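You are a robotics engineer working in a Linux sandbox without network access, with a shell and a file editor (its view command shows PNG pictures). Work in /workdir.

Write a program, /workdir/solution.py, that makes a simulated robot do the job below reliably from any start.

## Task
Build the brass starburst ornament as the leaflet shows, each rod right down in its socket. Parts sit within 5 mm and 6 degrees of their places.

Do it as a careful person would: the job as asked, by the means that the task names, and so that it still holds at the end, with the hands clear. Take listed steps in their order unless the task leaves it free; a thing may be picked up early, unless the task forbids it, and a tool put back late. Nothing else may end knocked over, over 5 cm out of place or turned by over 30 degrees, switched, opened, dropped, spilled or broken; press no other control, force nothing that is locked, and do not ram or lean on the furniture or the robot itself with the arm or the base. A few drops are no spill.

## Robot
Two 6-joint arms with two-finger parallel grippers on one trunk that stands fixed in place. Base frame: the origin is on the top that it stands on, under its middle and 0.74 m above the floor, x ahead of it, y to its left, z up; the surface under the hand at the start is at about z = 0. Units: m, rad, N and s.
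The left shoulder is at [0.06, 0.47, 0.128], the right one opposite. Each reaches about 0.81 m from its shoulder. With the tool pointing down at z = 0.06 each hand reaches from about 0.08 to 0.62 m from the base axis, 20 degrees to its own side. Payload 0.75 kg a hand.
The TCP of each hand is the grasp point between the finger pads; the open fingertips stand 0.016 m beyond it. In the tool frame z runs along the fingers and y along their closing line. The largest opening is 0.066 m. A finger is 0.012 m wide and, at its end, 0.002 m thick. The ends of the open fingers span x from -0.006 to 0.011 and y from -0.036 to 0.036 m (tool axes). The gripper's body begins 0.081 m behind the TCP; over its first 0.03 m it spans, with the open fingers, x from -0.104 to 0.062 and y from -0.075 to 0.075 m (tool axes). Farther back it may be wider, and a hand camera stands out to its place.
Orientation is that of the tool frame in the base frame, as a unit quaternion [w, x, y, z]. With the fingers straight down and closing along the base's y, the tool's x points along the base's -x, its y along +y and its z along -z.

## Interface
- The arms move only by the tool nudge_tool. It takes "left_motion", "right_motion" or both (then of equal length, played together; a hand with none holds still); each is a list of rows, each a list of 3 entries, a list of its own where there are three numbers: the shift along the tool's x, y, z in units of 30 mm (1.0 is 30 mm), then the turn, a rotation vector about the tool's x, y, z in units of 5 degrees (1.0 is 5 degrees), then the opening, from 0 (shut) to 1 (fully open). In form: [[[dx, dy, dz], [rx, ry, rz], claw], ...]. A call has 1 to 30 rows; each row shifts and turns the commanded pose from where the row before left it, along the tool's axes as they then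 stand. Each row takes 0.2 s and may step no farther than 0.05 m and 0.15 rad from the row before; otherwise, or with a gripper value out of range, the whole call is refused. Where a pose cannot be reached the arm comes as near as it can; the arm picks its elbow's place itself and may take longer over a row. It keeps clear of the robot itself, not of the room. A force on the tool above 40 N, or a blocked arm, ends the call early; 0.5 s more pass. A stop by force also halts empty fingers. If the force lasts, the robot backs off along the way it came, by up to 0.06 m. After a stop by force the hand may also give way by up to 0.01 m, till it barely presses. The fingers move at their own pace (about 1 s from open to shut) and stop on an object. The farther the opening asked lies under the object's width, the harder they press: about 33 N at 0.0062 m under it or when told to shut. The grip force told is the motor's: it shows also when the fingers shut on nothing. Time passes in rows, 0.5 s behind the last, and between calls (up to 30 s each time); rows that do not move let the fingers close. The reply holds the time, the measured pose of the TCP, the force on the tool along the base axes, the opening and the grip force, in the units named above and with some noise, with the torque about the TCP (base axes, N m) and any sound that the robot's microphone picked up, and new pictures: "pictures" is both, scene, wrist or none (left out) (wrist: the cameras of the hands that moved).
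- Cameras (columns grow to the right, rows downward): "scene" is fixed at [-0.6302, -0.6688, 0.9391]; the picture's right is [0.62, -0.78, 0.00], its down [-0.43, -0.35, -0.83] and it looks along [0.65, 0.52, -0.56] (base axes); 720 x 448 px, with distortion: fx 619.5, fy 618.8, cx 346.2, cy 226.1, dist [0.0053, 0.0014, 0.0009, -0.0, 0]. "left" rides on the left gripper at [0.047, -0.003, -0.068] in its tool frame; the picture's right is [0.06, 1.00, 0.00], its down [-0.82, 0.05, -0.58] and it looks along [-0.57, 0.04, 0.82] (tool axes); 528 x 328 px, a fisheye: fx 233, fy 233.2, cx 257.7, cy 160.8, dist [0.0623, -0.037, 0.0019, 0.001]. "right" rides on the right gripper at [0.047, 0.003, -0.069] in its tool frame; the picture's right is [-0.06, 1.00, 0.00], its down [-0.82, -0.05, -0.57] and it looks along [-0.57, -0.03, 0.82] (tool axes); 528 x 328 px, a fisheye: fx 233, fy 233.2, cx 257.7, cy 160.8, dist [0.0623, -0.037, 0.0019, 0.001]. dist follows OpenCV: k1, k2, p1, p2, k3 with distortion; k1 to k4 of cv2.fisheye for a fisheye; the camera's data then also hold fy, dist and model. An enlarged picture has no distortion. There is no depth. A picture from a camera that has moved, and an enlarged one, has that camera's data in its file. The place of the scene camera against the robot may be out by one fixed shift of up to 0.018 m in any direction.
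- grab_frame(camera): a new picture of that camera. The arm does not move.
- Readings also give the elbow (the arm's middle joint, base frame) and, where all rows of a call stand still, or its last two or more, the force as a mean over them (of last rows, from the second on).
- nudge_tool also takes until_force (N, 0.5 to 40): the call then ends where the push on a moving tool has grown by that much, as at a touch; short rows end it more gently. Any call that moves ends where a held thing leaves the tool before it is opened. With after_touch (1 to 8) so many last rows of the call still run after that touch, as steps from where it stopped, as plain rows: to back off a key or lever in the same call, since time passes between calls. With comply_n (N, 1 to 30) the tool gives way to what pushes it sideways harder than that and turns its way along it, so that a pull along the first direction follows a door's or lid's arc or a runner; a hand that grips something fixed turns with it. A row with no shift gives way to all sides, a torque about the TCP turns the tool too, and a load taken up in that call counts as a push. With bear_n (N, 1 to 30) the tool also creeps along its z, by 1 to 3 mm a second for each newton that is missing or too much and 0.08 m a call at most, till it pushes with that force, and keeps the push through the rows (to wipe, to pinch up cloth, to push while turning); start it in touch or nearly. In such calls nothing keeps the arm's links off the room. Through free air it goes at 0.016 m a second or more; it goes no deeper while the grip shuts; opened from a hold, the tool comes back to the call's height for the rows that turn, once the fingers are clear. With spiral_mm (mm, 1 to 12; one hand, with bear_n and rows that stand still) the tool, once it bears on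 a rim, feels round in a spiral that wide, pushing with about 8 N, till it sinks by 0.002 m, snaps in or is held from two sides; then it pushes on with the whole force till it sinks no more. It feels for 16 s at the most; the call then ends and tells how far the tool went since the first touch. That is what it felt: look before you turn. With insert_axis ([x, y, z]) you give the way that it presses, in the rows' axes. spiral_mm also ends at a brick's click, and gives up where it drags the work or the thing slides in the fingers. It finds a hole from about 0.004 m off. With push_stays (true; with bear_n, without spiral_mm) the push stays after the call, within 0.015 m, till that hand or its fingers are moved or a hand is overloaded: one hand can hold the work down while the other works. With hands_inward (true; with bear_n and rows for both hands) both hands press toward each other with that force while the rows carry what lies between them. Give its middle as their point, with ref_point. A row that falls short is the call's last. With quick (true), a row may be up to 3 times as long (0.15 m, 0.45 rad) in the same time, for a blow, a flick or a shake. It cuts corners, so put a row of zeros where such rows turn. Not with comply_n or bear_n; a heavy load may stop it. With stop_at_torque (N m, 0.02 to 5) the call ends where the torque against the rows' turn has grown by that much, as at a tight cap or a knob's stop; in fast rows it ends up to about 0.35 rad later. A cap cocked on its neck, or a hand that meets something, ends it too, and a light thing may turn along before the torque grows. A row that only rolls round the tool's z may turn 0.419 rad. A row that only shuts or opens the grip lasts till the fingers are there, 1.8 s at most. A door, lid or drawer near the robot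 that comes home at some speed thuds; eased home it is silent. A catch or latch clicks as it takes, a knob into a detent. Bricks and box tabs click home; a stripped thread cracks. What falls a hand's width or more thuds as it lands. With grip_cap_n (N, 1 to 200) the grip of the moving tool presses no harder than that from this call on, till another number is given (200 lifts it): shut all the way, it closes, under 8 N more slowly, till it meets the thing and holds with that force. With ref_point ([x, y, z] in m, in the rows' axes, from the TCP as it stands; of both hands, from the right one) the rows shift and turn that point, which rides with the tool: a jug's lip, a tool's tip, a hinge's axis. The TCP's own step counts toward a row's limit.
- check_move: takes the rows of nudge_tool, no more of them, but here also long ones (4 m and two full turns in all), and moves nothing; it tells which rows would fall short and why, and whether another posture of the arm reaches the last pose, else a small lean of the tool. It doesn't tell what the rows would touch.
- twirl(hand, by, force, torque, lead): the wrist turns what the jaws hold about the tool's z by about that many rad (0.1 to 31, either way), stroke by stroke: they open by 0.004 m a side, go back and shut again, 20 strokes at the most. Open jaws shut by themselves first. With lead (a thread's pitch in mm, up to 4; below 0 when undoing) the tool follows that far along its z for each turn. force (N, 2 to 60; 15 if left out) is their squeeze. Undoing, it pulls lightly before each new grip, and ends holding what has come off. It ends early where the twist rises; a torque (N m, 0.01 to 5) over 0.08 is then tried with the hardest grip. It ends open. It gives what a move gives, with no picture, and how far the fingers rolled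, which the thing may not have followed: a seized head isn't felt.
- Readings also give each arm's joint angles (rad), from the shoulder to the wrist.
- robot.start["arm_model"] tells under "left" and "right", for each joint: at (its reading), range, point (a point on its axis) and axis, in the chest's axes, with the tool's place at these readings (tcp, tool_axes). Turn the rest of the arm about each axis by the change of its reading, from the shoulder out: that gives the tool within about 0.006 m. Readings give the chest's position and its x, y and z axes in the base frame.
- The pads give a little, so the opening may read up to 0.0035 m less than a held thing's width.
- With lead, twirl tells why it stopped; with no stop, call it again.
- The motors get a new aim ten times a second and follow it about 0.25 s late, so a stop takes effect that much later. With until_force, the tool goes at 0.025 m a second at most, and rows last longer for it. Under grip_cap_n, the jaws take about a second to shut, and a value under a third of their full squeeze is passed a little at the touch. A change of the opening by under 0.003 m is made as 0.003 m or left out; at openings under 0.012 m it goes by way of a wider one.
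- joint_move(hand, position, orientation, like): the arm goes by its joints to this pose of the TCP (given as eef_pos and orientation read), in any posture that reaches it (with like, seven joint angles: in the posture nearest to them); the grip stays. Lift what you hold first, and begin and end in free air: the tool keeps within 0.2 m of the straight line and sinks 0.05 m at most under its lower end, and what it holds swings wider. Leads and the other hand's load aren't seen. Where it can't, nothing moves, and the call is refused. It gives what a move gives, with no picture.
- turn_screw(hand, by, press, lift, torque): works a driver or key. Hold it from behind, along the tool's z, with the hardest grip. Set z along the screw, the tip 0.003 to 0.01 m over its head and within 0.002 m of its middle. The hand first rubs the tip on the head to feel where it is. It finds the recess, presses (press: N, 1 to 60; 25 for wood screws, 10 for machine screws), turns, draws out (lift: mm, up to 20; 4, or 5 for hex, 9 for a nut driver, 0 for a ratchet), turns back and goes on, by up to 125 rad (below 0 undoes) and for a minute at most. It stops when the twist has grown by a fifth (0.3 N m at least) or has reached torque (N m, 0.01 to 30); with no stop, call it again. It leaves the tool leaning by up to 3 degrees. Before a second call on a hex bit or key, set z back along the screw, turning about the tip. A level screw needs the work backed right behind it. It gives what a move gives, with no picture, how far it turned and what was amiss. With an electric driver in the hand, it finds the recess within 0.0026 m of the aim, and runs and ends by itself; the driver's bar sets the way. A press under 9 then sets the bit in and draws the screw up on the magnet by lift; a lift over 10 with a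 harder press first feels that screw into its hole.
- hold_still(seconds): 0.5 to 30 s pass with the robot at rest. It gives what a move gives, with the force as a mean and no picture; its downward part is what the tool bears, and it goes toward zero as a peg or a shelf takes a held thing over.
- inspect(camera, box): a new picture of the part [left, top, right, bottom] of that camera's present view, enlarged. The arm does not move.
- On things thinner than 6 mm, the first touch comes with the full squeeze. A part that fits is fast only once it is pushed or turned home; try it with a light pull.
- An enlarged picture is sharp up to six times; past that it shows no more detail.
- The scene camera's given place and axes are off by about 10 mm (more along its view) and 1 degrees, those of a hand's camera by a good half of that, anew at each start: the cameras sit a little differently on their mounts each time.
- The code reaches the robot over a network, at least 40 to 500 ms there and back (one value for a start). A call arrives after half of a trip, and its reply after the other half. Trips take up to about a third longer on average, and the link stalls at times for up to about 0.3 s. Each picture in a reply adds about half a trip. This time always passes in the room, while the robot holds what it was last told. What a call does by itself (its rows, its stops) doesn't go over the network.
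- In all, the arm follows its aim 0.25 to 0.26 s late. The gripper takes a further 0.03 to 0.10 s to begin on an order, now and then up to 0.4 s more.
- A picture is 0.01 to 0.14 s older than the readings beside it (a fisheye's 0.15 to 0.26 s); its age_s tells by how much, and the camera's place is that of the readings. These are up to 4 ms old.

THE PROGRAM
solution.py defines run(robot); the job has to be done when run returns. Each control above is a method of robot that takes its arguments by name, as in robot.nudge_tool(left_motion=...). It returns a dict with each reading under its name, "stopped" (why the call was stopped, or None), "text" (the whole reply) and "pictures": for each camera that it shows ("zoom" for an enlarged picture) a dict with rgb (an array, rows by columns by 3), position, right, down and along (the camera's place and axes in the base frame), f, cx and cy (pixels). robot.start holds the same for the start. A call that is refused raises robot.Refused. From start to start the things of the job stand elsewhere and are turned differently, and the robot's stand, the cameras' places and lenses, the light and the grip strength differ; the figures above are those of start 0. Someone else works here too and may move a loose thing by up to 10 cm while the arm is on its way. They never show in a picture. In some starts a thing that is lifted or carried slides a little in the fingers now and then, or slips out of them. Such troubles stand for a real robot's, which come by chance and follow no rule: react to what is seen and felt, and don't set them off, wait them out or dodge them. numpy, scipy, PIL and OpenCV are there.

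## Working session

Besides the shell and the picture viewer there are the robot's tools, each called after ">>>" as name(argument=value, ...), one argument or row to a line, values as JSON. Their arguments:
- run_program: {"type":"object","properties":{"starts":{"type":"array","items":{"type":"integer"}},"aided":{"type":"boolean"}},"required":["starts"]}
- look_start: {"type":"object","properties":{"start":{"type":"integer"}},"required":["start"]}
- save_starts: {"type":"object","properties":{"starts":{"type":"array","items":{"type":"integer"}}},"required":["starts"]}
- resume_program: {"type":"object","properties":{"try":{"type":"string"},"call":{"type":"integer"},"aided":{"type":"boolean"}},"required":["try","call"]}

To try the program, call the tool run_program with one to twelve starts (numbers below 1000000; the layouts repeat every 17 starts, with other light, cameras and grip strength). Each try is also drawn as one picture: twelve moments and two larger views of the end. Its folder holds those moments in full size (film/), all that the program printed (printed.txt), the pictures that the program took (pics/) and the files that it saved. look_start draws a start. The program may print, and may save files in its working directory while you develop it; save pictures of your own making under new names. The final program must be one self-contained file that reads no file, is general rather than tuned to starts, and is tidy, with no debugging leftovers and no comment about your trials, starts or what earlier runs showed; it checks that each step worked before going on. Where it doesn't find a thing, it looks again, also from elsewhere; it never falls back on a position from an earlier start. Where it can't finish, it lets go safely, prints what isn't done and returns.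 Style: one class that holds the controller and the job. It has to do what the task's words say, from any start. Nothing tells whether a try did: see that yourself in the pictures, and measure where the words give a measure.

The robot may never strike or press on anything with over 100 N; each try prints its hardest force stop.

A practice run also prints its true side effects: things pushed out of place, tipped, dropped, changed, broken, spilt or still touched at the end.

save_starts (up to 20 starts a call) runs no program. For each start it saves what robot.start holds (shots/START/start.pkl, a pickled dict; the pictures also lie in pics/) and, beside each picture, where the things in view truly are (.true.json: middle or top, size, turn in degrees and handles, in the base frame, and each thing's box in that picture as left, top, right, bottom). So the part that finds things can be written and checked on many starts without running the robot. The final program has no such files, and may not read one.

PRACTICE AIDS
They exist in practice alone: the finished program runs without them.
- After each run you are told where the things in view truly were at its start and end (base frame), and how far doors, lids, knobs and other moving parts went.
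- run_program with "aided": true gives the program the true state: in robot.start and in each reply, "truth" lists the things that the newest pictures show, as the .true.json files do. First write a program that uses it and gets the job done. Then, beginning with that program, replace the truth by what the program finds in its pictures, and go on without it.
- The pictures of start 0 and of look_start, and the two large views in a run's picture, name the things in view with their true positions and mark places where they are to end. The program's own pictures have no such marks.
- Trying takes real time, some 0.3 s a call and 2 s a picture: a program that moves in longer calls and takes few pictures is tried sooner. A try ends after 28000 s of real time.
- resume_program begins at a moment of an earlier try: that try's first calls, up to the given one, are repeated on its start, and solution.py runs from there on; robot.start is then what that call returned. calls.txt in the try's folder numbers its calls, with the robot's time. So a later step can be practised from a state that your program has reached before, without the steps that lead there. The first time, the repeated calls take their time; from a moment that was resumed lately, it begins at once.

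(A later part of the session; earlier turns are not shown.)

```bash
cd /workdir/dev; sed -n 860,1300p main.py
```

```text
            S = self.stand()
            parts += [capsule(S[:3, 3], apply(S, a * (MOUTH - TUBE_R)), TUBE_R + 0.001) for a in AXES]
            parts += [capsule(S[:3, 3], S[:3, 3] - 0.05 * UP, BALL_R)]
            parts += [capsule(apply(S, 0.036 * u - 0.08 * UP), apply(S, -0.036 * u - 0.08 * UP), 0.03)
                      for u in ring(UP, 12)[:6]]
            parts += [rod_capsules(S @ seated(i), KINDS[i]) for i in self.filled]
        parts += [rod_capsules(rod.pose, rod.kind) for rod in self.stock if rod is not ignore]
        return np.vstack(parts)

    def clearance(self, hand, q, spheres, obstacles, low=False):
        """Smallest gap to the surroundings for each posture; when low, the fingers may come down to the table."""
        offsets, shift, _ = self.errors(hand)
        elbow, wrist, _ = chain(hand, q + offsets)
        T = self.tool(hand, q)
        t = np.linspace(0, 0.85, 6)[:, None]
        centres = np.concatenate([spheres[:, :3] @ np.swapaxes(T[..., :3, :3], -1, -2) + T[..., None, :3, 3],
                                  elbow[..., None, :] * (1 - t) + wrist[..., None, :] * t + shift], -2)
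        radii = np.r_[spheres[:, 3], [0.04] * 6]
        gap = np.minimum(centres - ROOM_LOW, ROOM_HIGH - centres).min(-1) - radii
        gap[..., :len(spheres)] += 0.03 * (low & (spheres[:, 2] > -0.06))
        for place, half in self.boxes.values():
            gap = np.minimum(gap, box_gaps(centres, radii, place, half))
        gap = np.minimum(gap, gaps(centres, radii, obstacles)).min(-1)
        for posture in self.barred[hand]:
            gap = np.minimum(gap, 0.1 * np.linalg.norm(q - posture, axis=-1) - 0.02)
        return gap

    def take_turn(self, hand):
        """Clears the way for this hand by parking the other."""
        if hand != self.working:
            self.travel(self.working, self.home(self.working))
            self.working = hand

    def load(self, hand):
        spheres = hand_spheres(max(self.width[hand], self.claw[hand]))
        return np.vstack([spheres, rod_spheres(*self.held[hand])]) if self.held[hand] else spheres

    def travel(self, hand, T):
        """Goes to a tool pose by the shortest way found that keeps clear of everything known."""
        start, (goal, spare) = self.q[hand], self.joints(hand, T)
        if spare < -0.004:
            raise RuntimeError("a pose is out of reach")
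        spheres, obstacles = self.load(hand), self.obstacles(hand)
        weights = np.array([0.5, 0.5, 0.4, 0.2, 0.3, 0.12])
        ends = self.clearance(hand, np.array([start, goal]), spheres, obstacles)

        def leg(a, b, step):
            n = int(np.ceil(np.linalg.norm((b - a) * weights) / step + 1e-6))
            return a + np.outer(np.arange(1, n + 1) / n, b - a)

        def route(corners, step):
            return np.vstack([leg(a, b, step) for a, b in zip(corners, corners[1:])])

        def rate(corners):
            path = route(corners, 0.01)
            wanted = np.minimum(*[np.minimum(end - 0.002 + 0.25 * np.linalg.norm((path - q) * weights, axis=1), 0.03)
                                  for q, end in zip((start, goal), ends)])
            short = np.maximum(wanted - self.clearance(hand, path, spheres, obstacles), 0)
            return 30 * short.max() + 3 * short.sum() + 0.01 * len(path), short.max(), corners

        def lifted(height):
            lifts = [shifted(P, self.random.uniform(0, height) * unit(
                UP * self.random.uniform() - P[:3, 2] * self.random.uniform() + 0.3 * self.random.normal(size=3)))
                for P in (self.tool(hand), T)]
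            vias, room = self.joints(hand, np.array(lifts))
            return [start, *vias[room > 0], goal]

        def bent(corners):
            i = self.random.integers(1, len(corners))
            via = corners[i] + self.random.choice([0, 0.5]) * (corners[i - 1] - corners[i])
            via = via + self.random.normal(size=6) * self.random.uniform(0, 0.1) / weights
            via = np.clip(via, JOINT_LOW, JOINT_HIGH)
            return corners[:i] + [via] + corners[i + (i < len(corners) - 1 and self.random.uniform() < 0.6):]

        best = rate([start, goal])
        for attempt in range(600 if best[1] else 0):
            corners = bent(best[2]) if attempt > 100 and attempt % 4 else lifted(0.12 + 0.001 * min(attempt, 130))
            best = min(best, rate(corners), key=lambda b: b[0])
            if attempt >= 25 and best[1] <= 0.00001 * attempt:
                break
        if best[1] > 0.02:
            raise RuntimeError("found no clear way")
        self.follow(hand, route(best[2], 0.025), rest=1)

    @staticmethod
    def home(hand):
        return pose(frame([-0.2, 0, -1], [-1, 0, 0]), [0.27, 0.32 * SIDE[hand], 0.31])

    # Seeing

    def glance(self, camera, blur=0.8):
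        picture = self.robot.grab_frame(camera=camera)["pictures"][camera]
        return view_of(picture, blur), self.camera(camera) if camera in SIDE else self.place_of(picture)

    def zoom(self, hand, points, margin):
        """An enlarged picture that holds these points (base frame), as far as the hand's camera sees them."""
        lens = self.lens[hand]
        px = np.clip(project(lens, apply(inv(self.camera(hand)), points)), 0, lens["size"])
        half = min(max(np.ptp(px, axis=0).max() / 2 + margin, 38), lens["size"][1] / 2)
        middle = np.clip((px.min(0) + px.max(0)) / 2, half, lens["size"] - half)
        box = [float(v) for v in np.r_[middle - half, middle + half]]
        return view_of(self.robot.inspect(camera=hand, box=box)["pictures"]["zoom"])

    def unhidden(self, hand, T, E):
        """The outline points (of a thing at T in the camera) that the hand's fingers leave in sight."""
        mount = self.mount[hand]
        return E[~behind_fingers(mount[:3, 3], apply(mount @ T, E[:, :3]), self.width[hand])]

    def calibrate_camera(self, hand):
        """Finds where the camera truly sits from how it sees the fingertips, at several openings and backgrounds."""
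        given, sights, fits = inv(self.mount[hand]), [], []
        guesses = [shifted(given, UP * d) for d in np.arange(-0.03, 0.031, 0.003)]
        for width, inward in ((0.06, 0.05), (0.035, 0.1), (0.025, 0.03), (0.05, 0)):
            self.travel(hand, shifted(self.home(hand), [0, -inward * SIDE[hand], 0]))
            self.set_claw(hand, width)
            E = finger_outline(self.width[hand])
            view = self.zoom(hand, apply(self.tool(hand), E[:, :3]), 15)
            sights.append((view, E))
            fits += [fit(view, lambda T: E, T, given, doubt(0.4, 0.008), (5, 4, 3, 2, 2, 1.5, 1.5))[0]
                     for T in hunt(view, lambda T: E, guesses, 110, 6)]

        def agreement(T):
            return np.mean([support(view, T, E) for view, E in sights])

        best, prior, information = max(fits, key=agreement), given, doubt(0.4, 0.008)
        for view, E in sights:
            prior, information = fit(view, lambda T: E, best, prior, information, (1.5, 1.5))
        self.note("mount", hand, agreement(best), agreement(prior), inv(best)[:3, 3] * 1000, inv(prior)[:3, 3] * 1000, sorted({round(float(agreement(T)), 1) for T in fits}))
        if agreement(prior) < 0.5:
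            raise RuntimeError(f"could not see the {hand} fingertips")
        self.mount[hand] = inv(prior)

    def stand_edges(self, hand, filled):
        """The stand's outline for a pose in this hand's camera, less what rods and fingers hide."""
        def outline(T):
            others = [rod_solid(seated(i), KINDS[i], 0.0008) for i in filled]
            if self.held[hand]:
                grip, kind = self.held[hand]
                others.append(rod_solid(inv(self.mount[hand] @ T) @ grip, kind, 0.0008))
            return self.unhidden(hand, T, stand_outline(inv(T)[:3, 3], filled, others))
        return outline

    def zoom_on_hub(self, hand, S, margin=6):
        points = apply(S, np.vstack([AXES * (MOUTH + 0.005), -BALL_R * UP]))
        return self.zoom(hand, points, margin)

    def match_stand(self, hand, view, guesses, reach, information):
        """The best fit of the stand near these guesses (base frame): its support, pose in the camera, information."""
        outline = self.stand_edges(hand, self.filled)

        def crown(T):
            E = outline(T)
            return E[(E[:, 10] >= 0) & (np.linalg.norm(E[:, :3], axis=1) > 0.036)]

        guesses = [inv(self.camera(hand)) @ S for S in guesses]
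        results = []
        for T in hunt(view, crown, guesses, reach, 3) if reach else guesses:
            start = T
            if reach:
                T, _ = fit(view, crown, T, start, information, (4, 3))
            T, H = fit(view, outline, T, start, information, (5, 4, 3, 2.5, 2, 1.5, 1.5, 1.5))
            results.append((support(view, T, outline(T), 70), T, H))
            if results[-1][0] > 0.68:
                break
        return max(results, key=lambda r: r[0])

    def see_stand(self, hand, margin=6, reach=110):
        """Measures the stand from where the hand is; None where it is not about where it was."""
        S = self.stand()
        view = self.zoom_on_hub(hand, S, margin)
        score, T, H = self.match_stand(hand, view, [S], 0, doubt(1, 0.003) if reach else doubt(0.6, 0.002))
        if score < 0.62 and reach:
            eye = self.camera(hand)[:3, 3]
            guesses = [shifted(S @ pose(spin(2, a)), k * (S[:3, 3] - eye))
                       for k in (-0.05, 0, 0.05) for a in (-0.07, 0, 0.07)]
            wider = self.match_stand(hand, view, guesses, reach, doubt(3, 0.012))
            score, T, H = max((score, T, H), wider, key=lambda r: r[0])
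        self.note("stand", hand, score, ((self.camera(hand) @ T)[:3, 3] - S[:3, 3]) * 1000, np.degrees(turn_of(self.camera(hand) @ T @ inv(S))), view=view, items=[(T, self.stand_edges(hand, self.filled)(T))])
        if score < (0.5 if reach else 0.42):
            return None
        self.learn(hand, T, H)
        return self.camera(hand) @ T

    def lookouts(self, hand, target, distance, tilts, aside=0.0):
        """Reachable, clear tool poses that point at the target (or aside of it) from this far, handiest first."""
        poses = []
        for tilt in np.radians(tilts):
            for azimuth in np.arange(12 if tilt else 1) * np.pi / 6:
                d = spin(2, azimuth) @ spin(1, tilt) @ UP
                poses += [pose(frame(-d, [-1, 0.01, 0]) @ spin(2, roll), target + d * distance)
                          for roll in np.arange(8) * np.pi / 4]
        poses = np.array(poses) @ pose(p=[aside, 0, 0])
        q, spare = self.joints(hand, poses)
        gap = self.clearance(hand, q, self.load(hand), self.obstacles(hand))
        good = (spare > 0.004) & (gap > 0.025)
        cost = np.linalg.norm((q - self.q[hand]) * [1, 1, 1, 0.5, 0.5, 0.3], axis=1) - 10 * np.minimum(gap, 0.06)
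        return poses[good][np.argsort(cost[good])]

    def look_anew(self, hand, poses, eyes):
        """Goes to the handiest of these poses that is far from the viewpoints had so far, and adds its own."""
        if not len(poses):
            raise RuntimeError("found no place to look from")
        places = (poses @ self.mount[hand])[:, :3, 3]
        novelty = np.min([np.linalg.norm(places - eye, axis=1) for eye in eyes], 0) if eyes else np.ones(1)
        self.travel(hand, poses[np.argmax(novelty > 0.8 * novelty.max())])
        eyes.append(self.camera(hand)[:3, 3])

    def stand_candidates(self, near):
        """Places where the cameras see a brass-coloured lump at the hub's height, those near a known place first."""
        xs, ys = np.arange(-0.05, 0.6, 0.004), np.arange(-0.4, 0.4, 0.004)
        total = 0
        for camera in ("scene", *SIDE):
            colours, valid = top_view(*self.glance(camera), xs, ys, BALL_Z + 0.015)
            yellow = colours[..., 1] - colours[..., 2]
            yellow = np.where(valid, np.clip(yellow - np.median(yellow[valid]) - 0.12, 0, 0.4), 0).astype(np.float32)
            total = total + cv2.GaussianBlur(yellow, (0, 0), 5) - cv2.GaussianBlur(yellow, (0, 0), 14)
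        places = [np.array([xs[i], ys[j], BALL_Z]) for i, j in peaks(np.float32(total), 21, 3)]
        return sorted(places, key=lambda place: self.stand_known and np.linalg.norm(place - near) > 0.14)

    def find_stand(self, hand):
        """Searches the table for the stand and measures it afresh."""
        turns, before = self.state[26] + np.radians(np.arange(-27, 28, 6)), self.stand()[:3, 3]
        for tilts in ((0, 15, 30), (30, 45)):
            for place in self.stand_candidates(before):
                self.note("candidate", place)
                self.state[24:26] = place[:2]
                self.take_turn(hand)
                for T in self.lookouts(hand, place, 0.25 if self.filled else 0.2, tilts)[:1]:
                    self.travel(hand, T)
                    view = self.zoom_on_hub(hand, pose(p=place), 30)
                    eye = self.camera(hand)[:3, 3]
                    guesses = [pose(spin(2, a), place + k * (place - eye)) for k in (-0.04, 0.04) for a in turns]
                    score, T, H = self.match_stand(hand, view, guesses, 170, doubt(4, 0.015))
                    self.note("first", score, view=view, items=[(T, self.stand_edges(hand, self.filled)(T))])
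                    if score > 0.55:
                        S = self.camera(hand) @ T
                        self.state[24:] = S[0, 3], S[1, 3], np.arctan2(S[1, 0], S[0, 0])
                        self.doubt_stand()
                        self.learn(hand, T, H)
                        self.stand_known, self.stand_moved = True, False
                        return
        self.state[24:26] = before[:2]
        raise RuntimeError("could not find the stand")

    def calibrate_arm(self, hand):
        """Looks at the stand from several unlike postures, so that the arm's errors show."""
        visited = []
        for tilts in ((15, 30), (40,), (40,), (25, 40)):
            poses = self.lookouts(hand, self.stand()[:3, 3], 0.18, tilts)
            poses = poses[poses[:, 0, 3] - HAND * poses[:, 0, 2] < self.state[24] + 0.12]
            if len(poses):
                q = self.joints(hand, poses)[0]
                novelty = [np.linalg.norm((q - v) * [2, 2, 1, 1, 1, 0.4], axis=1) for v in visited]
                self.travel(hand, poses[np.argmax(np.min(novelty, 0)) if visited else 0])
                if self.see_stand(hand, 10 if visited else 25) is None:
                    self.find_stand(hand)
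                visited.append(self.q[hand])
    def open_view(self, hand, blur):
        """A whole picture of the hand's camera with the edges of the open fingers and of the lens's rim taken out."""
        view, camera = self.glance(hand, blur)
        tips = project(view, apply(inv(self.mount[hand]), [finger_corners(s, self.width[hand])[1] for s in (1, -1)]))
        x, y = np.meshgrid(*map(np.arange, view["size"]))
        below = y - tips[:, 1].min() + 8
        free = (below < 0) | (abs(x - tips[:, 0].mean()) < 0.35 * np.ptp(tips[:, 0]) + 0.2 * below)
        free &= np.hypot(x - view["cx"], y - view["cy"]) < 0.93 * view["cx"]
        view["gx"][~free] = view["gy"][~free] = 0
        return view, camera

    def find_leaflet(self, hand):
        """Looks for the leaflet ahead of this hand, so that the arms can keep clear of it."""
        self.claw[hand], views = FULL_OPENING, []
        for pitch, heading, x, y in ((0.35, 0.15, 0.29, 0.28), (0.75, 0.35, 0.3, 0.24)):
            R = spin(2, heading * SIDE[hand]) @ spin(1, np.pi - pitch)
            self.travel(hand, pose(R, [x, y * SIDE[hand], 0.345]))
            views.append(self.open_view(hand, 2.0))
        xs, ys = np.arange(0.25, 0.65, 0.005), SIDE[hand] * np.arange(0.1, 0.6, 0.005)
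        best = 0, None
        for yaw in np.radians(np.arange(-126, -53, 2)):
            T = pose(spin(2, yaw) @ spin(0, LEAFLET_LEAN))
            score = sum(sweep(view, camera, moved_edges(T, leaflet_outline()), xs, ys) for view, camera in views)
            i, j = np.unravel_index(score.argmax(), score.shape)
            best = max(best, (score[i, j], shifted(T, [xs[i], ys[j], 0])), key=lambda b: b[0])
        [self.note("leaflet", hand, best[0], apply(best[1], [0, LEAFLET_SIZE[1] / 2, 0]), np.degrees(np.arctan2(best[1][1, 0], best[1][0, 0])), view=view, items=[(inv(camera) @ best[1], leaflet_outline())]) for view, camera in views]
        if best[0] > 0.2:
            self.boxes["leaflet"] = (best[1] @ pose(p=[0, LEAFLET_SIZE[1] / 2, -0.1]),
                                     np.r_[LEAFLET_SIZE / 2, 0.1] + 0.01)

    # Finding rods

    def rod_edges(self, hand, shown, others=()):
        """A rod's outline for a pose in this hand's camera, less what the fingers and other solids hide."""
        base = inv(self.camera(hand))

        def outline(T):
            solids = [moved_solids(inv(T) @ base, np.vstack(others))] if len(others) else []
            return self.unhidden(hand, T, rod_outline(inv(T)[:3, 3], shown, solids))
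        return outline

    @staticmethod
    def fit_rod(view, outline, guess, information, reach=0):
        """Fits a rod near a guess (pose in the camera): the fit's support and the pose."""
        starts = [guess]
        if reach:
            leans = np.radians([-2.8, -1.4, 0, 1.4, 2.8])
            starts += hunt(view, outline, [shifted(guess, k * guess[:3, 3]) @ pose(turn([a, b, 0]))
                                           for k in (-0.05, 0, 0.05) for a in leans for b in leans], reach, 6)
        fits = [fit(view, outline, T, T, information, (4, 3, 2.5, 2, 1.5, 1.5))[0] for T in starts]
        return max(((support(view, T, outline(T), 40), T) for T in fits), key=lambda f: f[0])

    @staticmethod
    def head_kind(view, T, shown):
        """Tells a rod's kind from its head's colours against the block round its foot (T: its pose in the camera)."""
        centre = apply(T, UP * 0.005)
        disc = np.vstack([ring(centre, 24) * r for r in np.linspace(0.3, 1, 5) * 0.0058])
        head, block = [sample(view["log"], project(view, X)[None])[0]
                       for X in (centre + disc, apply(T, UP * shown + ring(UP, 48) * 0.015))]
        yellow = np.median(head[:, 1] - head[:, 2]) - (np.median(block[:, 1]) - np.median(block[:, 2]))
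        dark = np.percentile(head[:, 1], 15) - np.median(block[:, 1])
        return "gold" if yellow > 0.1 else "black" if dark < -0.3 else "white"

    def spot_standing(self, hand, middle):
        """The rods that the hand's camera sees standing round a place."""
        view = self.zoom(hand, middle + CORNERS * [0.08, 0.13, 0.04], 8)
        camera, offsets, found = self.camera(hand), np.arange(-0.17, 0.17, 0.0015), []
        for kind, length in LENGTH.items():
            T, shown = standing(kind, *middle[:2]), length + ROD_FOOT - BLOCK_TOP
            outline = self.rod_edges(hand, shown)
            E = moved_edges(T, rod_outline(apply(inv(T), camera[:3, 3]), shown)[::4])
            for i, j in peaks(sweep(view, camera, E, offsets, offsets) - 0.1, 15, 14):
                guess = inv(camera) @ shifted(T, [offsets[i], offsets[j], 0])
                share, seen = self.fit_rod(view, outline, guess, doubt(0.8, 0.002))
                if share > 0.66 and self.head_kind(view, seen, shown) == kind:
                    place = standing(kind, *apply(camera @ seen, UP * 0.01)[:2])
                    found.append(Rod(kind=kind, pose=place, shown=shown, rest=hand, share=share))
        self.note("spot", hand, " ".join(f"{r.kind[0]}{r.share:.2f}@{r.pose[0, 3]:.3f},{r.pose[1, 3]:.3f}" for r in found), view=view, items=[(inv(camera) @ r.pose, self.rod_edges(hand, r.shown)(inv(camera) @ r.pose)) for r in found])
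        return found

    def survey(self, hand):
        """Lists the rods in the block on this hand's side, from one steep look and a slanting one at either end."""
        self.take_turn(hand)
        self.claw[hand] = FULL_OPENING
        self.travel(hand, self.home(hand))
        middle, found, eyes = np.array([0.29, 0.33 * SIDE[hand], 0.085]), [], [self.camera(hand)[:3, 3]]
        for outward in (0, 0.04, -0.04):
            place = middle + [0, outward * SIDE[hand], 0]
            if outward:
                poses = self.lookouts(hand, place, 0.22, (20, 35))
                self.look_anew(hand, poses[abs(poses[:, 1, 1]) > 0.6], eyes)
            found += self.spot_standing(hand, place)
            rods = []
            for rod in sorted(found, key=lambda rod: -rod.share):
                sights = sum(np.linalg.norm((rod.pose - other.pose)[:3, 3]) < 0.01 for other in found)
                new = all(np.linalg.norm((rod.pose - other.pose)[:2, 3]) > 0.03 for other in rods)
                if new and (rod.share > 0.8 or sights > 1 or not outward):
                    rods.append(rod)
            self.stock = [rod for rod in self.stock if rod.rest != hand] + rods
            middle[:2] = np.mean([middle[:2]] + [rod.pose[:2, 3] for rod in rods], 0)
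        self.sites[hand] += [rod.pose[:2, 3] for rod in rods]
        if self.sites[hand]:
            centre, size, angle = cv2.minAreaRect(np.float32(self.sites[hand]) * 1000)
            self.boxes[hand] = (pose(spin(2, np.radians(angle)), np.r_[centre, 0] / 1000),
                                np.r_[np.array(size) / 2000 + 0.025, BLOCK_TOP])
        self.note("stock", hand, [rod.kind for rod in rods])

    def known_solids(self, pad):
        """The brass parts of the stand and all rods that are accounted for, as cylinders."""
        S = self.stand()
        brass = np.vstack([STAND_SOLID[:-1], cylinder(-0.018 * UP, UP, 0.036, BALL_R),
                           cylinder(BASE_TOP * UP, UP, 0.004, 0.016)])
        brass[:, 6:] += pad
        rods = [(rod.pose, rod.kind) for rod in self.stock] + [(S @ seated(i), KINDS[i]) for i in self.filled]
        return np.vstack([moved_solids(S, brass)] + [rod_solid(*rod, pad) for rod in rods])

    def scan(self, kind, place, distance, tilts, eyes):
        """Looks at a place with a hand that can get there, for a stray rod. Gives a list of that sight, or of none."""
        for hand in sorted(SIDE, key=lambda h: -place[1] * SIDE[h] - 0.1 * (h == self.working)):
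            self.claw[hand] = FULL_OPENING
            poses = self.lookouts(hand, place, distance, tilts, 0.17 * distance)
            if len(poses) and place[1] * SIDE[hand] > -0.15:
                self.take_turn(hand)
                self.look_anew(hand, poses, eyes)
                view, camera = self.zoom(hand, place + CORNERS * [0.12, 0.12, 0], 0), self.camera(hand)
                leaflet = [box for name, box in self.boxes.items() if name == "leaflet"]
                solids = [self.known_solids(0.001), moved_solids(self.stand(), STAND_SOLID[-1:])]
                self.note("scan", hand, place, [s[1] for s in streaks(view, camera, place, self.known_solids(0.005), leaflet)], view=view)
                return [Sight(view=view, camera=camera, outline=self.rod_edges(hand, LENGTH[kind], solids),
                              streaks=streaks(view, camera, place, self.known_solids(0.005), leaflet))]
        return []

    def examine(self, kind, sight, place):
        """Looks at a streak from close by and from several sides: how much it is like a rod, and the rod's pose."""
        sights, eyes, (score, T) = [sight], [sight.camera[:3, 3]], (0, None)
        for tilts in ((15, 30), (15, 30), (30, 45), (0, 15, 30), (30, 45)):
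            new = self.scan(kind, place, 0.21, tilts, eyes)
            if not new:
                break
            sights += new
            score, T = triangulate(sights, LENGTH[kind], [T] if score else [])
            self.note("lying", score, *([apply(T, np.outer([0.011, LENGTH[kind]], UP)).ravel() * 1000] if score else []), view=new[0].view, items=[(inv(new[0].camera) @ T, new[0].outline(inv(new[0].camera) @ T))] if score else [])
            if score > 0.45:
                place = np.maximum(apply(T, UP * LENGTH[kind] * 0.4), [-1, -1, 0])
            if len(sights) > 2 and not 0.06 * len(sights) + 0.1 < score < 0.7:
                break
        return score, T

    def search(self, kind, centre, radius, tilts):
        """Looks for a fallen rod on the table and in the ornament, outward from a place, and adds it to the stock."""
        places = [np.array([x, y, 0]) for x in np.arange(0, 0.6, 0.13) for y in np.arange(-0.52, 0.5, 0.13)]
        places += [centre * [1, 1, 0]] + [self.stand()[:3, 3] + height * UP for height in (-0.04, 0.01, 0.06)]
        examined, eyes, (score, T) = [], [], (0, None)
        for place in sorted(places, key=lambda place: np.linalg.norm((place - centre)[:2]) + place[2]):
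            if score > 0.65 or np.linalg.norm((place - centre)[:2]) > radius:
                continue
            for sight in self.scan(kind, place, 0.26, tilts, eyes if place[2] else []):
                for _, middle, _ in sight.streaks:
                    if score <= 0.65 and all(np.linalg.norm(middle - other) > 0.04 for other in examined):
                        examined.append(middle)
                        score, T = max((score, T), self.examine(kind, sight, middle), key=lambda f: f[0])
        if score > 0.5:
            ends = apply(T, np.outer([0, LENGTH[kind]], UP))
            if ends[:, 2].min() < 0.015 and np.ptp(ends[:, 2]) < 0.03:
                T = lying(kind, ends.mean(0), np.arctan2(T[1, 2], T[0, 2]))
            else:
                T = pose(frame(T[:3, 2], -UP + 0.001), T[:3, 3] + UP * max(SHAFT_R - ends[:, 2].min(), 0))
            self.stock.append(Rod(kind=kind, pose=T, shown=LENGTH[kind], rest="table"))

    def see_socket(self, hand, view, S, socket, least=0.6):
        """How far the rod in a socket stands proud, by this picture; None where it shows no rod there."""
        kind, axis, stand = KINDS[socket], AXES[socket], inv(self.camera(hand)) @ S
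        others = [moved_solids(stand, rod_solid(seated(i), KINDS[i], 0.002)) for i in self.filled - {socket}]
        whole = self.rod_edges(hand, LENGTH[kind] + SEAT - MOUTH)

        def outline(T):
            E = whole(T)
            return E[~ray_hits(3 * apply(T, E[:, :3]), np.zeros(3), np.vstack(others)).any(1)] if others else E

        def worth(T):
            E = outline(T)
            return min(support(view, T, E[E[:, 2] <= HEAD_LENGTH], 50), support(view, T, E, 70))

        pivot = pose(p=axis * (SEAT + MOUTH) / 2)
```

```bash
cd /workdir/dev; sed -n 1300,1743p main.py
```

```text
        pivot = pose(p=axis * (SEAT + MOUTH) / 2)
        guesses = [stand @ pivot @ pose(turn(lean)) @ inv(pivot) @ shifted(seated(socket), axis * lift)
                   for lean in np.r_[[[0, 0, 0]], 0.035 * ring(axis, 8)] for lift in (0, 0.007, 0.014, 0.02)]
        starts = hunt(view, outline, guesses, 0.003 * view["f"] / guesses[0][2, 3], 4)
        T = max((self.fit_rod(view, outline, T, doubt(1.2, 0.003))[1] for T in starts), key=worth)
        seen = inv(stand) @ T
        lift = np.linalg.norm(seen[:3, 3]) - SEAT - LENGTH[kind]
        askew = np.linalg.norm(np.cross([unit(seen[:3, 3]), seen[:3, 2]], axis), axis=1).max()
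        socket == self.target and self.note("socket", socket, worth(T), np.degrees(askew), lift * 1000, view=view, items=[(T, outline(T))])
        return lift if worth(T) > least and askew < 0.08 and abs(lift - 0.009) < 0.016 else None

    def review(self):
        """Looks at the ornament from several sides to learn which sockets hold a rod, and which rods stand proud."""
        hand, lifts, eyes = self.working, [[] for _ in KINDS], []
        self.claw[hand] = FULL_OPENING
        for look in range(5):
            if look >= 2 and all(len(seen) >= 2 for i, seen in enumerate(lifts) if seen or i in self.filled):
                break
            self.look_anew(hand, self.lookouts(hand, self.stand()[:3, 3] + 0.07 * UP, 0.2, (15, 30, 45), 0.04), eyes)
            S = self.see_stand(hand)
            if S is not None:
                view = self.zoom(hand, [apply(S @ seated(i), -0.025 * UP) for i in range(len(KINDS))] + [S[:3, 3]], 6)
                for socket, seen in enumerate(lifts):
                    seen += [lift for lift in [self.see_socket(hand, view, S, socket)] if lift is not None]
        if self.filled and not any(lifts):
            self.stand_moved = True
            raise RuntimeError("the ornament is not where it was")
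        present = {i for i, seen in enumerate(lifts) if len(seen) + (i in self.filled) >= 2}
        self.filled = {i for i in present if min(lifts[i]) < 0.005}
        self.stock = [rod for rod in self.stock if rod.rest != "socket"]
        for i in present - self.filled:
            T = self.stand() @ seated(i) @ pose(p=-np.median(lifts[i]) * UP)
            self.stock.append(Rod(kind=KINDS[i], pose=T, shown=LENGTH[KINDS[i]] + SEAT - MOUTH, rest="socket"))
        self.reviewed = True
        self.note("REVIEW", sorted(self.filled), sorted(present - self.filled), [np.round(np.array(s) * 1000).tolist() for s in lifts])

    def empty(self, kind):
        return [i for i, other in enumerate(KINDS) if other == kind and i not in self.filled]

    def lacking(self, kind):
        return sum(rod.kind == kind for rod in self.stock) < len(self.empty(kind))

    def restock(self, kind):
        """Looks for rods that are not accounted for: in the ornament, in the blocks and on the table."""
        if not self.reviewed:
            self.review()
        if self.lacking(kind) and self.fallen is not None:
            self.search(kind, self.fallen, 0.3, (0, 15, 30))
        for hand in sorted(SIDE, key=lambda h: h != self.working):
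            if self.lacking(kind):
                self.survey(hand)
        if self.lacking(kind):
            self.search(kind, self.stand()[:3, 3], 1, self.random.choice([15, 25, 35, 45], 2))
        if self.lacking(kind):
            self.vain_searches += 1
            raise RuntimeError(f"a {kind}-tipped rod is nowhere to be seen")

    def note(self, *words, view=None, items=()): pass

    # Choosing a way

    def grasp(self, hand, rod, grip, like=None):
        """The best way to take a rod with this grip, with the wrist about like this: its cost, and the tool's pose."""
        flat, opening = is_flat(rod), opening_for(rod, grip)
        grasps, cost = rod.pose @ ROLLS @ inv(grip), np.zeros(len(ROLLS))
        if flat:
            # The fingertips stop at the surface under the rod, and have to reach past its axis.
            station = station_of(grip)
            floor = apply(rod.pose, UP * station)[2] - np.interp(station, (HEAD_LENGTH, rod.shown), (HEAD_R, SHAFT_R))
            tips = np.vstack([finger_corners(side, opening)[1:4] for side in (1, -1)])
            lowest = (grasps[:, 2, :3] @ tips.T).min(1) + grasps[:, 2, 3]
            back = np.maximum(floor - 0.0003 - lowest, 0) / np.maximum(-grasps[:, 2, 2], 0.01)
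            grasps = shifted(grasps, -back[:, None] * grasps[:, :3, 2])
            cost = 3 * steep(8 * (back - 0.0036)) + 1000 * back
        lifted = shifted(grasps, lift_of(rod, rod.pose))
        q, spare = self.joints(hand, np.array([grasps, grasps @ pose(p=-0.045 * UP), lifted]))
        gap = self.clearance(hand, q, hand_spheres(opening), self.obstacles(hand, rod, False), flat).min(0)
        cost += steep(0.01 - spare.min(0)) + 1000 * (spare.min(0) < 0) + steep(0.014 - gap)
        if like is not None:
            cost += 0.2 * np.linalg.norm((q[0] - like) * [0, 0, 0, 1, 1, 0.5], axis=1)
        best = np.argmin(cost)
        self.last = spare.min(0)[best], gap[best], best * 15, back[best] if flat else 0
        return cost[best], grasps[best]

    def approach(self, hand, socket, grip, filled, rod=None):
        """The best way to bring a rod to a socket with this grip: its cost, and the tool's pose over the socket."""
        S = self.stand()
        obstacles = np.vstack([self.obstacles(hand, rod, False)]
                              + [rod_capsules(S @ seated(i), KINDS[i]) for i in filled - self.filled])
        solids = np.vstack([STAND_SOLID[-1:]] + [rod_solid(seated(i), KINDS[i], 0.002) for i in filled])
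        mouth = np.outer(MOUTH + np.linspace(-0.005, 0.015, 5), AXES[socket])
        down = S @ seated(socket) @ ROLLS @ inv(grip)
        hover = shifted(down, S[:3, :3] @ AXES[socket] * (MOUTH + HOVER - SEAT))
        q, spare = self.joints(hand, np.array([down, hover]))
        gap = self.clearance(hand, q, hand_spheres(NEAR_OPENING), obstacles).min(0)
        eyes = apply(inv(S), (hover @ self.mount[hand])[:, :3, 3])
        hidden = np.array([ray_hits(mouth, eye, solids).any(1).mean() for eye in eyes])
        cost = steep(0.016 - spare.min(0)) + steep(0.016 - gap) + 2 * hidden + 0.05 * (q[1][:, [3, 5]] ** 2).sum(1)
        best = np.argmin(cost)
        self.last = spare.min(0)[best], gap[best], q[1][best]
        return cost[best], hover[best]

    def way(self, rod, socket, filled):
        """The best way to bring a rod to a socket: its cost, the hand, the grip and the pose over the socket."""
        flat, ways = is_flat(rod), []
        for hand in hands_for(rod):
            for slant in LYING_SLANTS if flat else SLANTS[rod.kind]:
                grip = grip_of(slant, TIP_GRIP_POINT if flat else GRIP_POINT)
                cost, hover = self.approach(hand, socket, grip, filled, rod)
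                cost += self.grasp(hand, rod, grip)[0] + min((slant / 18) ** 2, 2.5 + abs(slant) / 30)
                ways.append((cost, hand, grip, hover))
        return min(ways, key=lambda way: way[0])

    def choose(self, kind):
        """Pairs a ring's rods with its empty sockets. Gives the pair to do next: stray rods and hard sockets first."""
        sockets = self.empty(kind)
        rods = sorted((rod for rod in self.stock if rod.kind == kind), key=lambda rod: -rod.share)[:len(sockets)]
        ways = [[self.way(rod, i, self.filled | set(sockets) - {i}) for i in sockets] for rod in rods]
        costs = np.array([[way[0] for way in row] for row in ways])
        i, j = max(zip(*linear_sum_assignment(costs)),
                   key=lambda p: (rods[p[0]].rest not in SIDE, ways[p[0]][p[1]][1] == self.working, costs[p]))
        return rods[i], sockets[j]

    # Taking a rod

    def pick(self, hand, rod, grip, like=None):
        """Takes a rod and lifts it. Twice on the way down it looks and centres the fingers before going deeper."""
        flat, stray, opening = is_flat(rod), rod.rest == "table", opening_for(rod, grip)
        cost, grasp = self.grasp(hand, rod, grip, like)
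        self.note("PICK", hand, rod.kind, rod.rest, rod.pose[:3, 3], np.degrees(slant_of(grip)), girth(grip), cost, *self.last)
        self.take_turn(hand)
        if cost < HOPELESS:
            self.claw[hand] = opening
            self.travel(hand, grasp @ pose(p=-0.045 * UP))
        self.stock = [other for other in self.stock if other is not rod]
        self.fallen, self.reviewed = apply(rod.pose, UP * 0.05) if stray else None, False
        if cost >= HOPELESS:
            raise RuntimeError("there is no room to take the rod")
        seen, grip = rod.pose, inv(grasp) @ rod.pose
        try:
            for stop, back, margin, reach in ((0.045, 0.012, 42, 170), (0.012, 0.004 * flat, 28, 20)):
                view = self.zoom(hand, apply(seen, np.outer([0, rod.shown], UP)), margin)
                outline, camera = self.rod_edges(hand, rod.shown), self.camera(hand)
                score, T = self.fit_rod(view, outline, inv(camera) @ seen, doubt(1.2, 0.004), reach)
                self.note("pick", score, ((camera @ T)[:3, 3] - seen[:3, 3]) * 1000, np.degrees((camera @ T)[:3, 2] - seen[:3, 2]), view=view, items=[(T, outline(T))])
                seen = camera @ T
                if score < 0.5 or abs(seen[2, 3] - rod.pose[2, 3]) > (0.02 if stray else 0.012):
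                    raise RuntimeError("the rod is not where it was")
                grasp = pose(frame(seen[:3, 2], rod.pose[:3, 0]), seen[:3, 3]) @ inv(grip)
                self.note("aside", hand, (apply(inv(self.tool(hand)), grasp[:3, 3])) * 1000, self.trim[hand] * 1000, self.force[hand])
                if self.settle(hand, grasp @ pose(p=-stop * UP), GRIP_POINT, 0.002, tries=4) > 0.005:
                    raise RuntimeError("the fingers would not come to rest over the rod")
                self.note("centred", hand, (apply(inv(self.tool(hand)), grasp[:3, 3])) * 1000, self.trim[hand] * 1000, self.force[hand])
                self.glide(hand, grasp @ pose(p=-back * UP))
            self.settle(hand, grasp @ pose(p=-back * UP), GRIP_POINT, 0.0007, tries=4 if flat else 8)
            if flat:
                self.glide(hand, grasp @ pose(p=0.0007 * UP), 0.002)
            self.note("left", (apply(inv(self.tool(hand)), grasp[:3, 3])) * 1000, self.force[hand])
            self.set_claw(hand, 0.0)
            self.note("width", self.width[hand], self.force[hand])
            if not -0.004 < self.width[hand] - girth(grip) < 0.0025:
                raise RuntimeError("the fingers missed the rod")
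        except RuntimeError:
            self.claw[hand] = opening
            self.glide(hand, grasp @ pose(p=-0.045 * UP), 0.004)
            raise
        self.held[hand], self.fallen = (swung(inv(self.tool(hand)) @ seen, 0), rod.kind), None
        self.glide(hand, shifted(self.tool(hand), lift_of(rod, seen)), 0.005)

    def move_to_open(self, rod):
        """Takes a rod that lies awkwardly by whatever part the fingers can get at, and lays it where there is room."""
        grips = [grip_of(slant, TIP_GRIP_POINT, station) for slant in ODD_SLANTS
                 for station in (HEAD_LENGTH / 2, *np.arange(0.034, rod.shown - 0.012, 0.012)[:20 * (abs(slant) > 60)])]
        holds = [(hand, grip) for hand in hands_for(rod) for grip in grips
                 if gaps(BODY[:, :3], BODY[:, 3], rod_capsules(grip, rod.kind)).min() > 0.008]
        hand, grip = min(holds, key=lambda hold: self.grasp(hold[0], rod, hold[1])[0])
        self.pick(hand, rod, grip)
        self.lay_down(hand)

    def see_held(self, hand, swing):
        """Measures how the rod lies in the fingers, having swung by up to so many degrees. Tells if that worked."""
        (before, kind), mount = self.held[hand], self.mount[hand]
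        length, limits = LENGTH[kind], swung(before, np.radians([-swing - 7, 0, swing + 7]))
        view = self.zoom(hand, apply(self.tool(hand), [apply(T, UP * s) for T in limits for s in (0, length)]), 22)
        whole, fits = self.rod_edges(hand, length), [(-1, before)]

        def upper(T, share=0.6):
            E = whole(T)
            return E[E[:, 2] <= max(share * length, HEAD_LENGTH)]

        for start in swung(before, np.radians(np.arange(-swing, swing + 1, 10))):
            _, rough = self.fit_rod(view, upper, inv(mount) @ start, doubt(2, 0.002), 60 if swing else 0)
            for clearness, grip in likely_tips(view, mount, mount @ rough, kind):
                T, _ = fit(view, whole, inv(mount) @ grip, inv(mount) @ grip, doubt(1, 0.0015), (3, 2, 1.5, 1.5, 1.5))
                # The farther the tip is from where it was, the plainer the picture has to show it.
                moved = np.linalg.norm(apply(inv(before) @ mount @ T, UP * length)[:2])
                needed = np.interp(moved, (0.0015, 0.003, 0.008, 0.02), (0.7, 0.9, 0.9, 1.1))
                shown = support(view, T, upper(T, 0), 25) + 0.4 * min(clearness / 3, 1)
                fits.append((shown - needed, swung(mount @ T, 0)))
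        score, grip = max(fits, key=lambda f: f[0])
        self.note("held", score, swing, apply(grip, UP * 0.011) * 1000, np.degrees([slant_of(grip), grip[1, 2]]), "tipmove", apply(inv(before) @ grip, UP * length)[:2] * 1000, self.width[hand], [(round(float(f[0]), 2), round(float(np.degrees(slant_of(f[1]))), 1)) for f in sorted(fits, key=lambda f: -f[0])[1:3]], view=view, items=[(inv(mount) @ grip, whole(inv(mount) @ grip))])
        if score > 0:
            self.held[hand] = grip, kind
        return score > 0

    def confirm_held(self, hand):
        """Checks that the rod has not slid since it was measured, and takes in its sideways lean."""
        (grip, kind), mount = self.held[hand], self.mount[hand]
        view = self.zoom(hand, apply(self.tool(hand) @ grip, np.outer([0, LENGTH[kind]], UP)), 22)
        whole = self.rod_edges(hand, LENGTH[kind])

        def outline(T):
            E = whole(T)
            return E[E[:, 2] < LENGTH[kind] - 0.004]

        T = inv(mount) @ grip
        lean = np.r_[T[:3, 0], 0, 0, 0]
        information = np.linalg.inv(np.linalg.inv(doubt(0.03, 0.0001)) + np.outer(lean, lean) * 0.02 ** 2)
        T, _ = fit(view, outline, T, T, information, (4, 3, 2, 1.5, 1.5))
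        E = outline(T)
        swings = [slant_of(other) - slant_of(grip) for _, other in likely_tips(view, mount, mount @ T, kind)]
        self.note("confirm", support(view, T, E[E[:, 2] <= HEAD_LENGTH]), np.degrees(swings), (apply(mount @ T, UP * LENGTH[kind]) - apply(grip, UP * LENGTH[kind])) * 1000, view=view, items=[(T, E)])
        if support(view, T, E[E[:, 2] <= HEAD_LENGTH]) < 0.3 or min(np.abs(swings), default=1) > np.radians(0.4):
            return False
        self.held[hand] = swung(mount @ T, 0), kind
        return True

    def lay_down(self, hand):
        """Lays the held rod on a free part of the table: its far end touches first, then trails until all is down."""
        grip, kind = self.held[hand]
        slant = slant_of(grip)
        level = np.clip(slant, *np.radians((-118, -58) if slant < 0.1 else (66, 118)))
        flat = swung(grip, level - slant, station_of(grip))
        height = LENGTH[kind] * np.sin(min(abs(level - slant) + 0.2, np.pi / 2)) + 0.02
        rods = np.array([lying(kind, np.array([x, y * SIDE[hand]]), heading) for x in np.arange(0.12, 0.5, 0.04)
                         for y in np.arange(-0.12, 0.25, 0.04) for heading in np.arange(12) * np.pi / 6])
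        ends = shifted(rods @ pose(spin(2, np.pi * (level > 0))) @ inv(flat), 0.005 * UP)
        run = 1.4 * height * rods[:, :3, 2] * [1, 1, 0] * np.sign(np.cos(slant))
        ramp = np.array([shifted(ends, k * (run + height * UP)) for k in (1, 0.5, 0)] + [shifted(ends, run)])
        q, spare = self.joints(hand, ramp)
        spheres = np.vstack([hand_spheres(NEAR_OPENING), rod_spheres(flat, kind)])
        gap = self.clearance(hand, q, spheres, self.obstacles(hand), True).min(0)
        room = gaps(rods[:, :3, 3], 0, self.obstacles(hand, arms=False))
        cost = steep(0.02 - spare[:3].min(0)) + steep(0.02 - gap) - 10 * np.minimum(room, 0.12)
        best = min(np.argsort(cost)[:120:4], key=lambda i: cost[i] + min(self.way(
            Rod(kind=kind, pose=rods[i], shown=LENGTH[kind], rest="table"), self.target, self.filled)[0], TOO_TIGHT))
        self.note("LAY", hand, np.degrees([slant, level]), rods[best][:3, 3], rods[best][:3, 2], spare[:3, best], gap[best], room[best])
        self.travel(hand, ramp[0, best])
        self.glide(hand, ends[best], 0.005)
        self.set_claw(hand, NEAR_OPENING)
        self.held[hand], self.fallen = None, apply(rods[best], UP * 0.05)
        self.glide(hand, shifted(self.tool(hand), 0.06 * UP))

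    # Setting a rod

    def gate(self, hand, hover, axis):
        """A roomy pose near the hover pose that shows the whole hub, and the rod's tip clear of it."""
        S, (grip, kind), n = self.stand(), self.held[hand], 3000
        spread = self.random.uniform(0, 1, (n, 1))
        poses = np.tile(hover, (n, 1, 1))
        poses[:, :3, :3] = turn(0.45 * spread * self.random.normal(size=(n, 3))) @ hover[:3, :3]
        poses[:, :3, 3] += 0.02 * (axis + UP) + (0.03 + 0.04 * spread) * self.random.normal(size=(n, 3))
        q, spare = self.joints(hand, poses)
        gap = self.clearance(hand, q, self.load(hand), self.obstacles(hand))
        cameras = poses @ self.mount[hand]
        hub = np.einsum("nij,ni->nj", cameras[:, :3, :3], S[:3, 3] - cameras[:, :3, 3])
        px = project(self.lens[hand], hub)
        sight = unit(apply(inv(self.mount[hand]) @ grip, UP * LENGTH[kind]))
        cost = (np.linalg.norm((q - self.joints(hand, hover)[0]) * [2, 2, 2, 1, 1, 0.5], axis=1)
                + 1000 * np.maximum(0.004 - spare, 0) + 150 * np.maximum(0.03 - gap, 0)
                + 0.05 * np.maximum(abs(px - [self.lens[hand]["cx"], 75]) - [130, 35], 0).sum(1)
                + 50 * np.maximum(0.05 - np.linalg.norm(np.cross(hub, sight), axis=1), 0))
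        best = np.argmin(cost)
        self.note("gate", cost[best], spare[best], gap[best], px[best], np.linalg.norm(np.cross(hub[best], sight)))
        return poses[best]

    def feed(self, hand, hole, lead):
        """Brings the held rod's tip into a hole (origin in its mouth, z outward) and down to its floor, or out again.

        The first stroke is aimed aside by lead. Gives whether the rod is down, and how far that stroke went astray.
        """
        (grip, kind), trim, depth = self.held[hand], self.trim[hand], MOUTH - SEAT
        axis, tip = hole[:3, 2], apply(grip, UP * LENGTH[kind])
        flush = pose(frame(-axis, (self.tool(hand) @ grip)[:3, 0]), hole[:3, 3] + axis * LENGTH[kind]) @ inv(grip)
        down, strays = False, []

        def tip_place():
            self.note("  tip", apply(inv(hole) @ self.tool(hand), tip) * 1000, self.force[hand] @ axis)
            return apply(inv(hole) @ self.tool(hand), tip)

        def lower(goals, step, enough, aside, lead=0):
            for goal in goals:
                self.glide(hand, shifted(flush, axis * goal + lead), step)
                x, y, z = tip_place()
                strays.append(hole[:3, :2] @ [x, y])
                if np.hypot(x, y) > aside:
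                    return False
                if z < enough:
                    return True
            return z < enough + 0.0018

        try:
            self.settle(hand, shifted(flush, axis * 0.007), tip, 0.0015, grip[:3, 2])
            off = self.settle(hand, shifted(flush, axis * 0.0035), tip, 0.0006, grip[:3, 2], 14)
            self.note("  off", off * 1000, apply(inv(hole) @ self.tool(hand), tip) * 1000, "lead", lead @ hole[:3, :2] * 1000)
            if off < 0.0013 and lower((-0.004, -0.006, -0.008, -0.01), 0.002, -0.0045, 0.0025, lead):
                lower((-depth / 2, 0.004 - depth), 0.003, -depth, 0.004)
                down = lower(-depth - np.array([0.002, 0.0035, 0.005]), 0.003, 0.0012 - depth, 0.004)
        finally:
            self.note("feed", down)
            if not down:
                self.trim[hand] = trim
                self.glide(hand, shifted(self.tool(hand), axis * max(HOVER - tip_place()[2], 0.003)), 0.004)
        return down, strays[0] if strays else np.zeros(3)

    def insert(self, hand):
        """Sets the held rod in its socket and lets go. Tells whether it got that far."""
        kind, misses, lead = self.held[hand][1], 0, np.zeros(3)
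        for _ in range(7):
            ways = {i: self.approach(hand, i, self.held[hand][0], self.filled) for i in self.empty(kind)}
            socket = self.target = min(ways, key=lambda i: ways[i][0] + 20 * (i != self.target))
            self.note("INSERT", hand, socket, self.approach(hand, socket, self.held[hand][0], self.filled)[0], *self.last[:2])
            if ways[socket][0] > TOO_TIGHT:
                return False
            self.travel(hand, self.gate(hand, ways[socket][1], self.stand()[:3, :3] @ AXES[socket]))
            if self.see_stand(hand) is None and self.see_stand(hand, 25) is None:
                self.stand_moved = True
                raise RuntimeError("the stand is not where it was")
            if not (self.see_held(hand, 0) or self.see_held(hand, 30)):
                continue
            cost, hover = self.approach(hand, socket, self.held[hand][0], self.filled)
            if cost > TOO_TIGHT:
                continue
            self.travel(hand, hover)
            S = self.see_stand(hand, reach=0)
            if S is None or not self.confirm_held(hand):
                continue
            hole = S @ pose(frame(AXES[socket]), AXES[socket] * MOUTH)
            down, stray = self.feed(hand, hole @ pose(p=0.0013 * (misses > 2) * ring(UP, 4)[misses % 4]), lead)
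            if down:
                self.release(hand, S, socket)
                return True
            misses, lead = misses + 1, np.clip(lead - 0.6 * stray, -0.002, 0.002)
        return False

    def release(self, hand, S, socket):
        """Lets go of a rod in its socket, draws back and looks whether it has stayed down."""
        self.set_claw(hand, NEAR_OPENING)
        self.held[hand] = None
        self.filled.add(socket)
        self.glide(hand, shifted(self.tool(hand), S[:3, :3] @ AXES[socket] * 0.032))
        view = self.zoom(hand, apply(S, [seated(socket)[:3, 3], AXES[socket] * MOUTH]), 28)
        lift = self.see_socket(hand, view, S, socket, 0.35)
        if lift is None or lift > 0.007:
            self.review()

    # The job

    def prepare(self):
        """Parks the arms, calibrates their cameras and joints, and finds the stand, the leaflet and the rods."""
        if self.stand_known:
            self.travel(self.working, self.home(self.working))
        self.forget()
        for hand in SIDE:
            T = self.home(hand)
            x, y, z, w = Rotation.from_matrix(T[:3, :3]).as_quat()
            reply = self.read(self.robot.joint_move(hand=hand, position=T[:3, 3].tolist(), orientation=[w, x, y, z],
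                                                    like=np.insert(backward(hand, T)[0], 2, 0).tolist()))
            self.command[hand] = forward(hand, self.q[hand]) if reply["stopped"] else T
        for hand in SIDE:
            self.calibrate_camera(hand)
        self.find_stand("left")
        for hand in SIDE:
            self.take_turn(hand)
            self.calibrate_arm(hand)
            if "leaflet" not in self.boxes:
                self.find_leaflet(hand)
            self.survey(hand)
        self.prepared = True
        self.note("state", self.state * 1000)

    def step(self):
        """Does whatever is due next. Tells whether anything was."""
        hand = self.working
        kind = next((kind for kind in LENGTH if self.empty(kind)), None)
        if self.vain_searches == SEARCHES:
            return False
        if not self.prepared:
            self.prepare()
        elif self.has_lost(hand):
            self.held[hand], self.fallen = None, apply(self.tool(hand) @ self.held[hand][0], UP * 0.05)
            self.note("LOST", self.fallen, self.width[hand], view=self.glance("scene")[0])
        elif self.stand_moved:
            try:
                self.find_stand(OTHER[hand])
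                if self.filled:
                    self.review()
            finally:
                self.take_turn(hand)
        elif self.held[hand]:
            if self.width[hand] < 0.01 or self.held[hand][1] != kind or not self.insert(hand):
                self.lay_down(hand)
                raise RuntimeError("the rod would not go in as it was held")
        elif kind and self.lacking(kind):
            self.restock(kind)
        elif kind:
            rod, self.target = self.choose(kind)
            cost, hand, grip, hover = self.way(rod, self.target, self.filled)
            if rod.rest == "table" and cost > AWKWARD:
                self.move_to_open(rod)
                raise RuntimeError("a fallen rod had to be moved into the open first")
            self.pick(hand, rod, grip, self.joints(hand, hover)[0])
            self.see_held(hand, 0)
        elif not self.reviewed:
            self.review()
        else:
            return False
        return True

    def persist(self, task, tries):
        """Repeats a task until it has nothing left to do, or has failed so many times."""
        for _ in range(tries):
            try:
                while task():
                    pass
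                return
            except (RuntimeError, ValueError, self.robot.Refused) as trouble:
                print("Setback:", trouble)
                self.note("TROUBLE", trouble)
                self.read(self.robot.hold_still(seconds=0.5))

    def withdraw(self):
        """Lays down whatever is still held, and parks the working hand."""
        hand = self.working
        if self.held[hand] and not self.has_lost(hand):
            self.lay_down(hand)
        self.held[hand], self.claw[hand] = None, FULL_OPENING
        self.travel(hand, self.home(hand))

    def build(self):
        self.persist(self.step, SETBACKS)
        self.persist(self.withdraw, 4)
        missing = [f"{len(self.empty(kind))} {kind}-tipped" for kind in LENGTH if self.empty(kind)]
        print(f"Not done: {', '.join(missing)} rod(s) not set." if missing else "Done: all 13 rods are set.")
```

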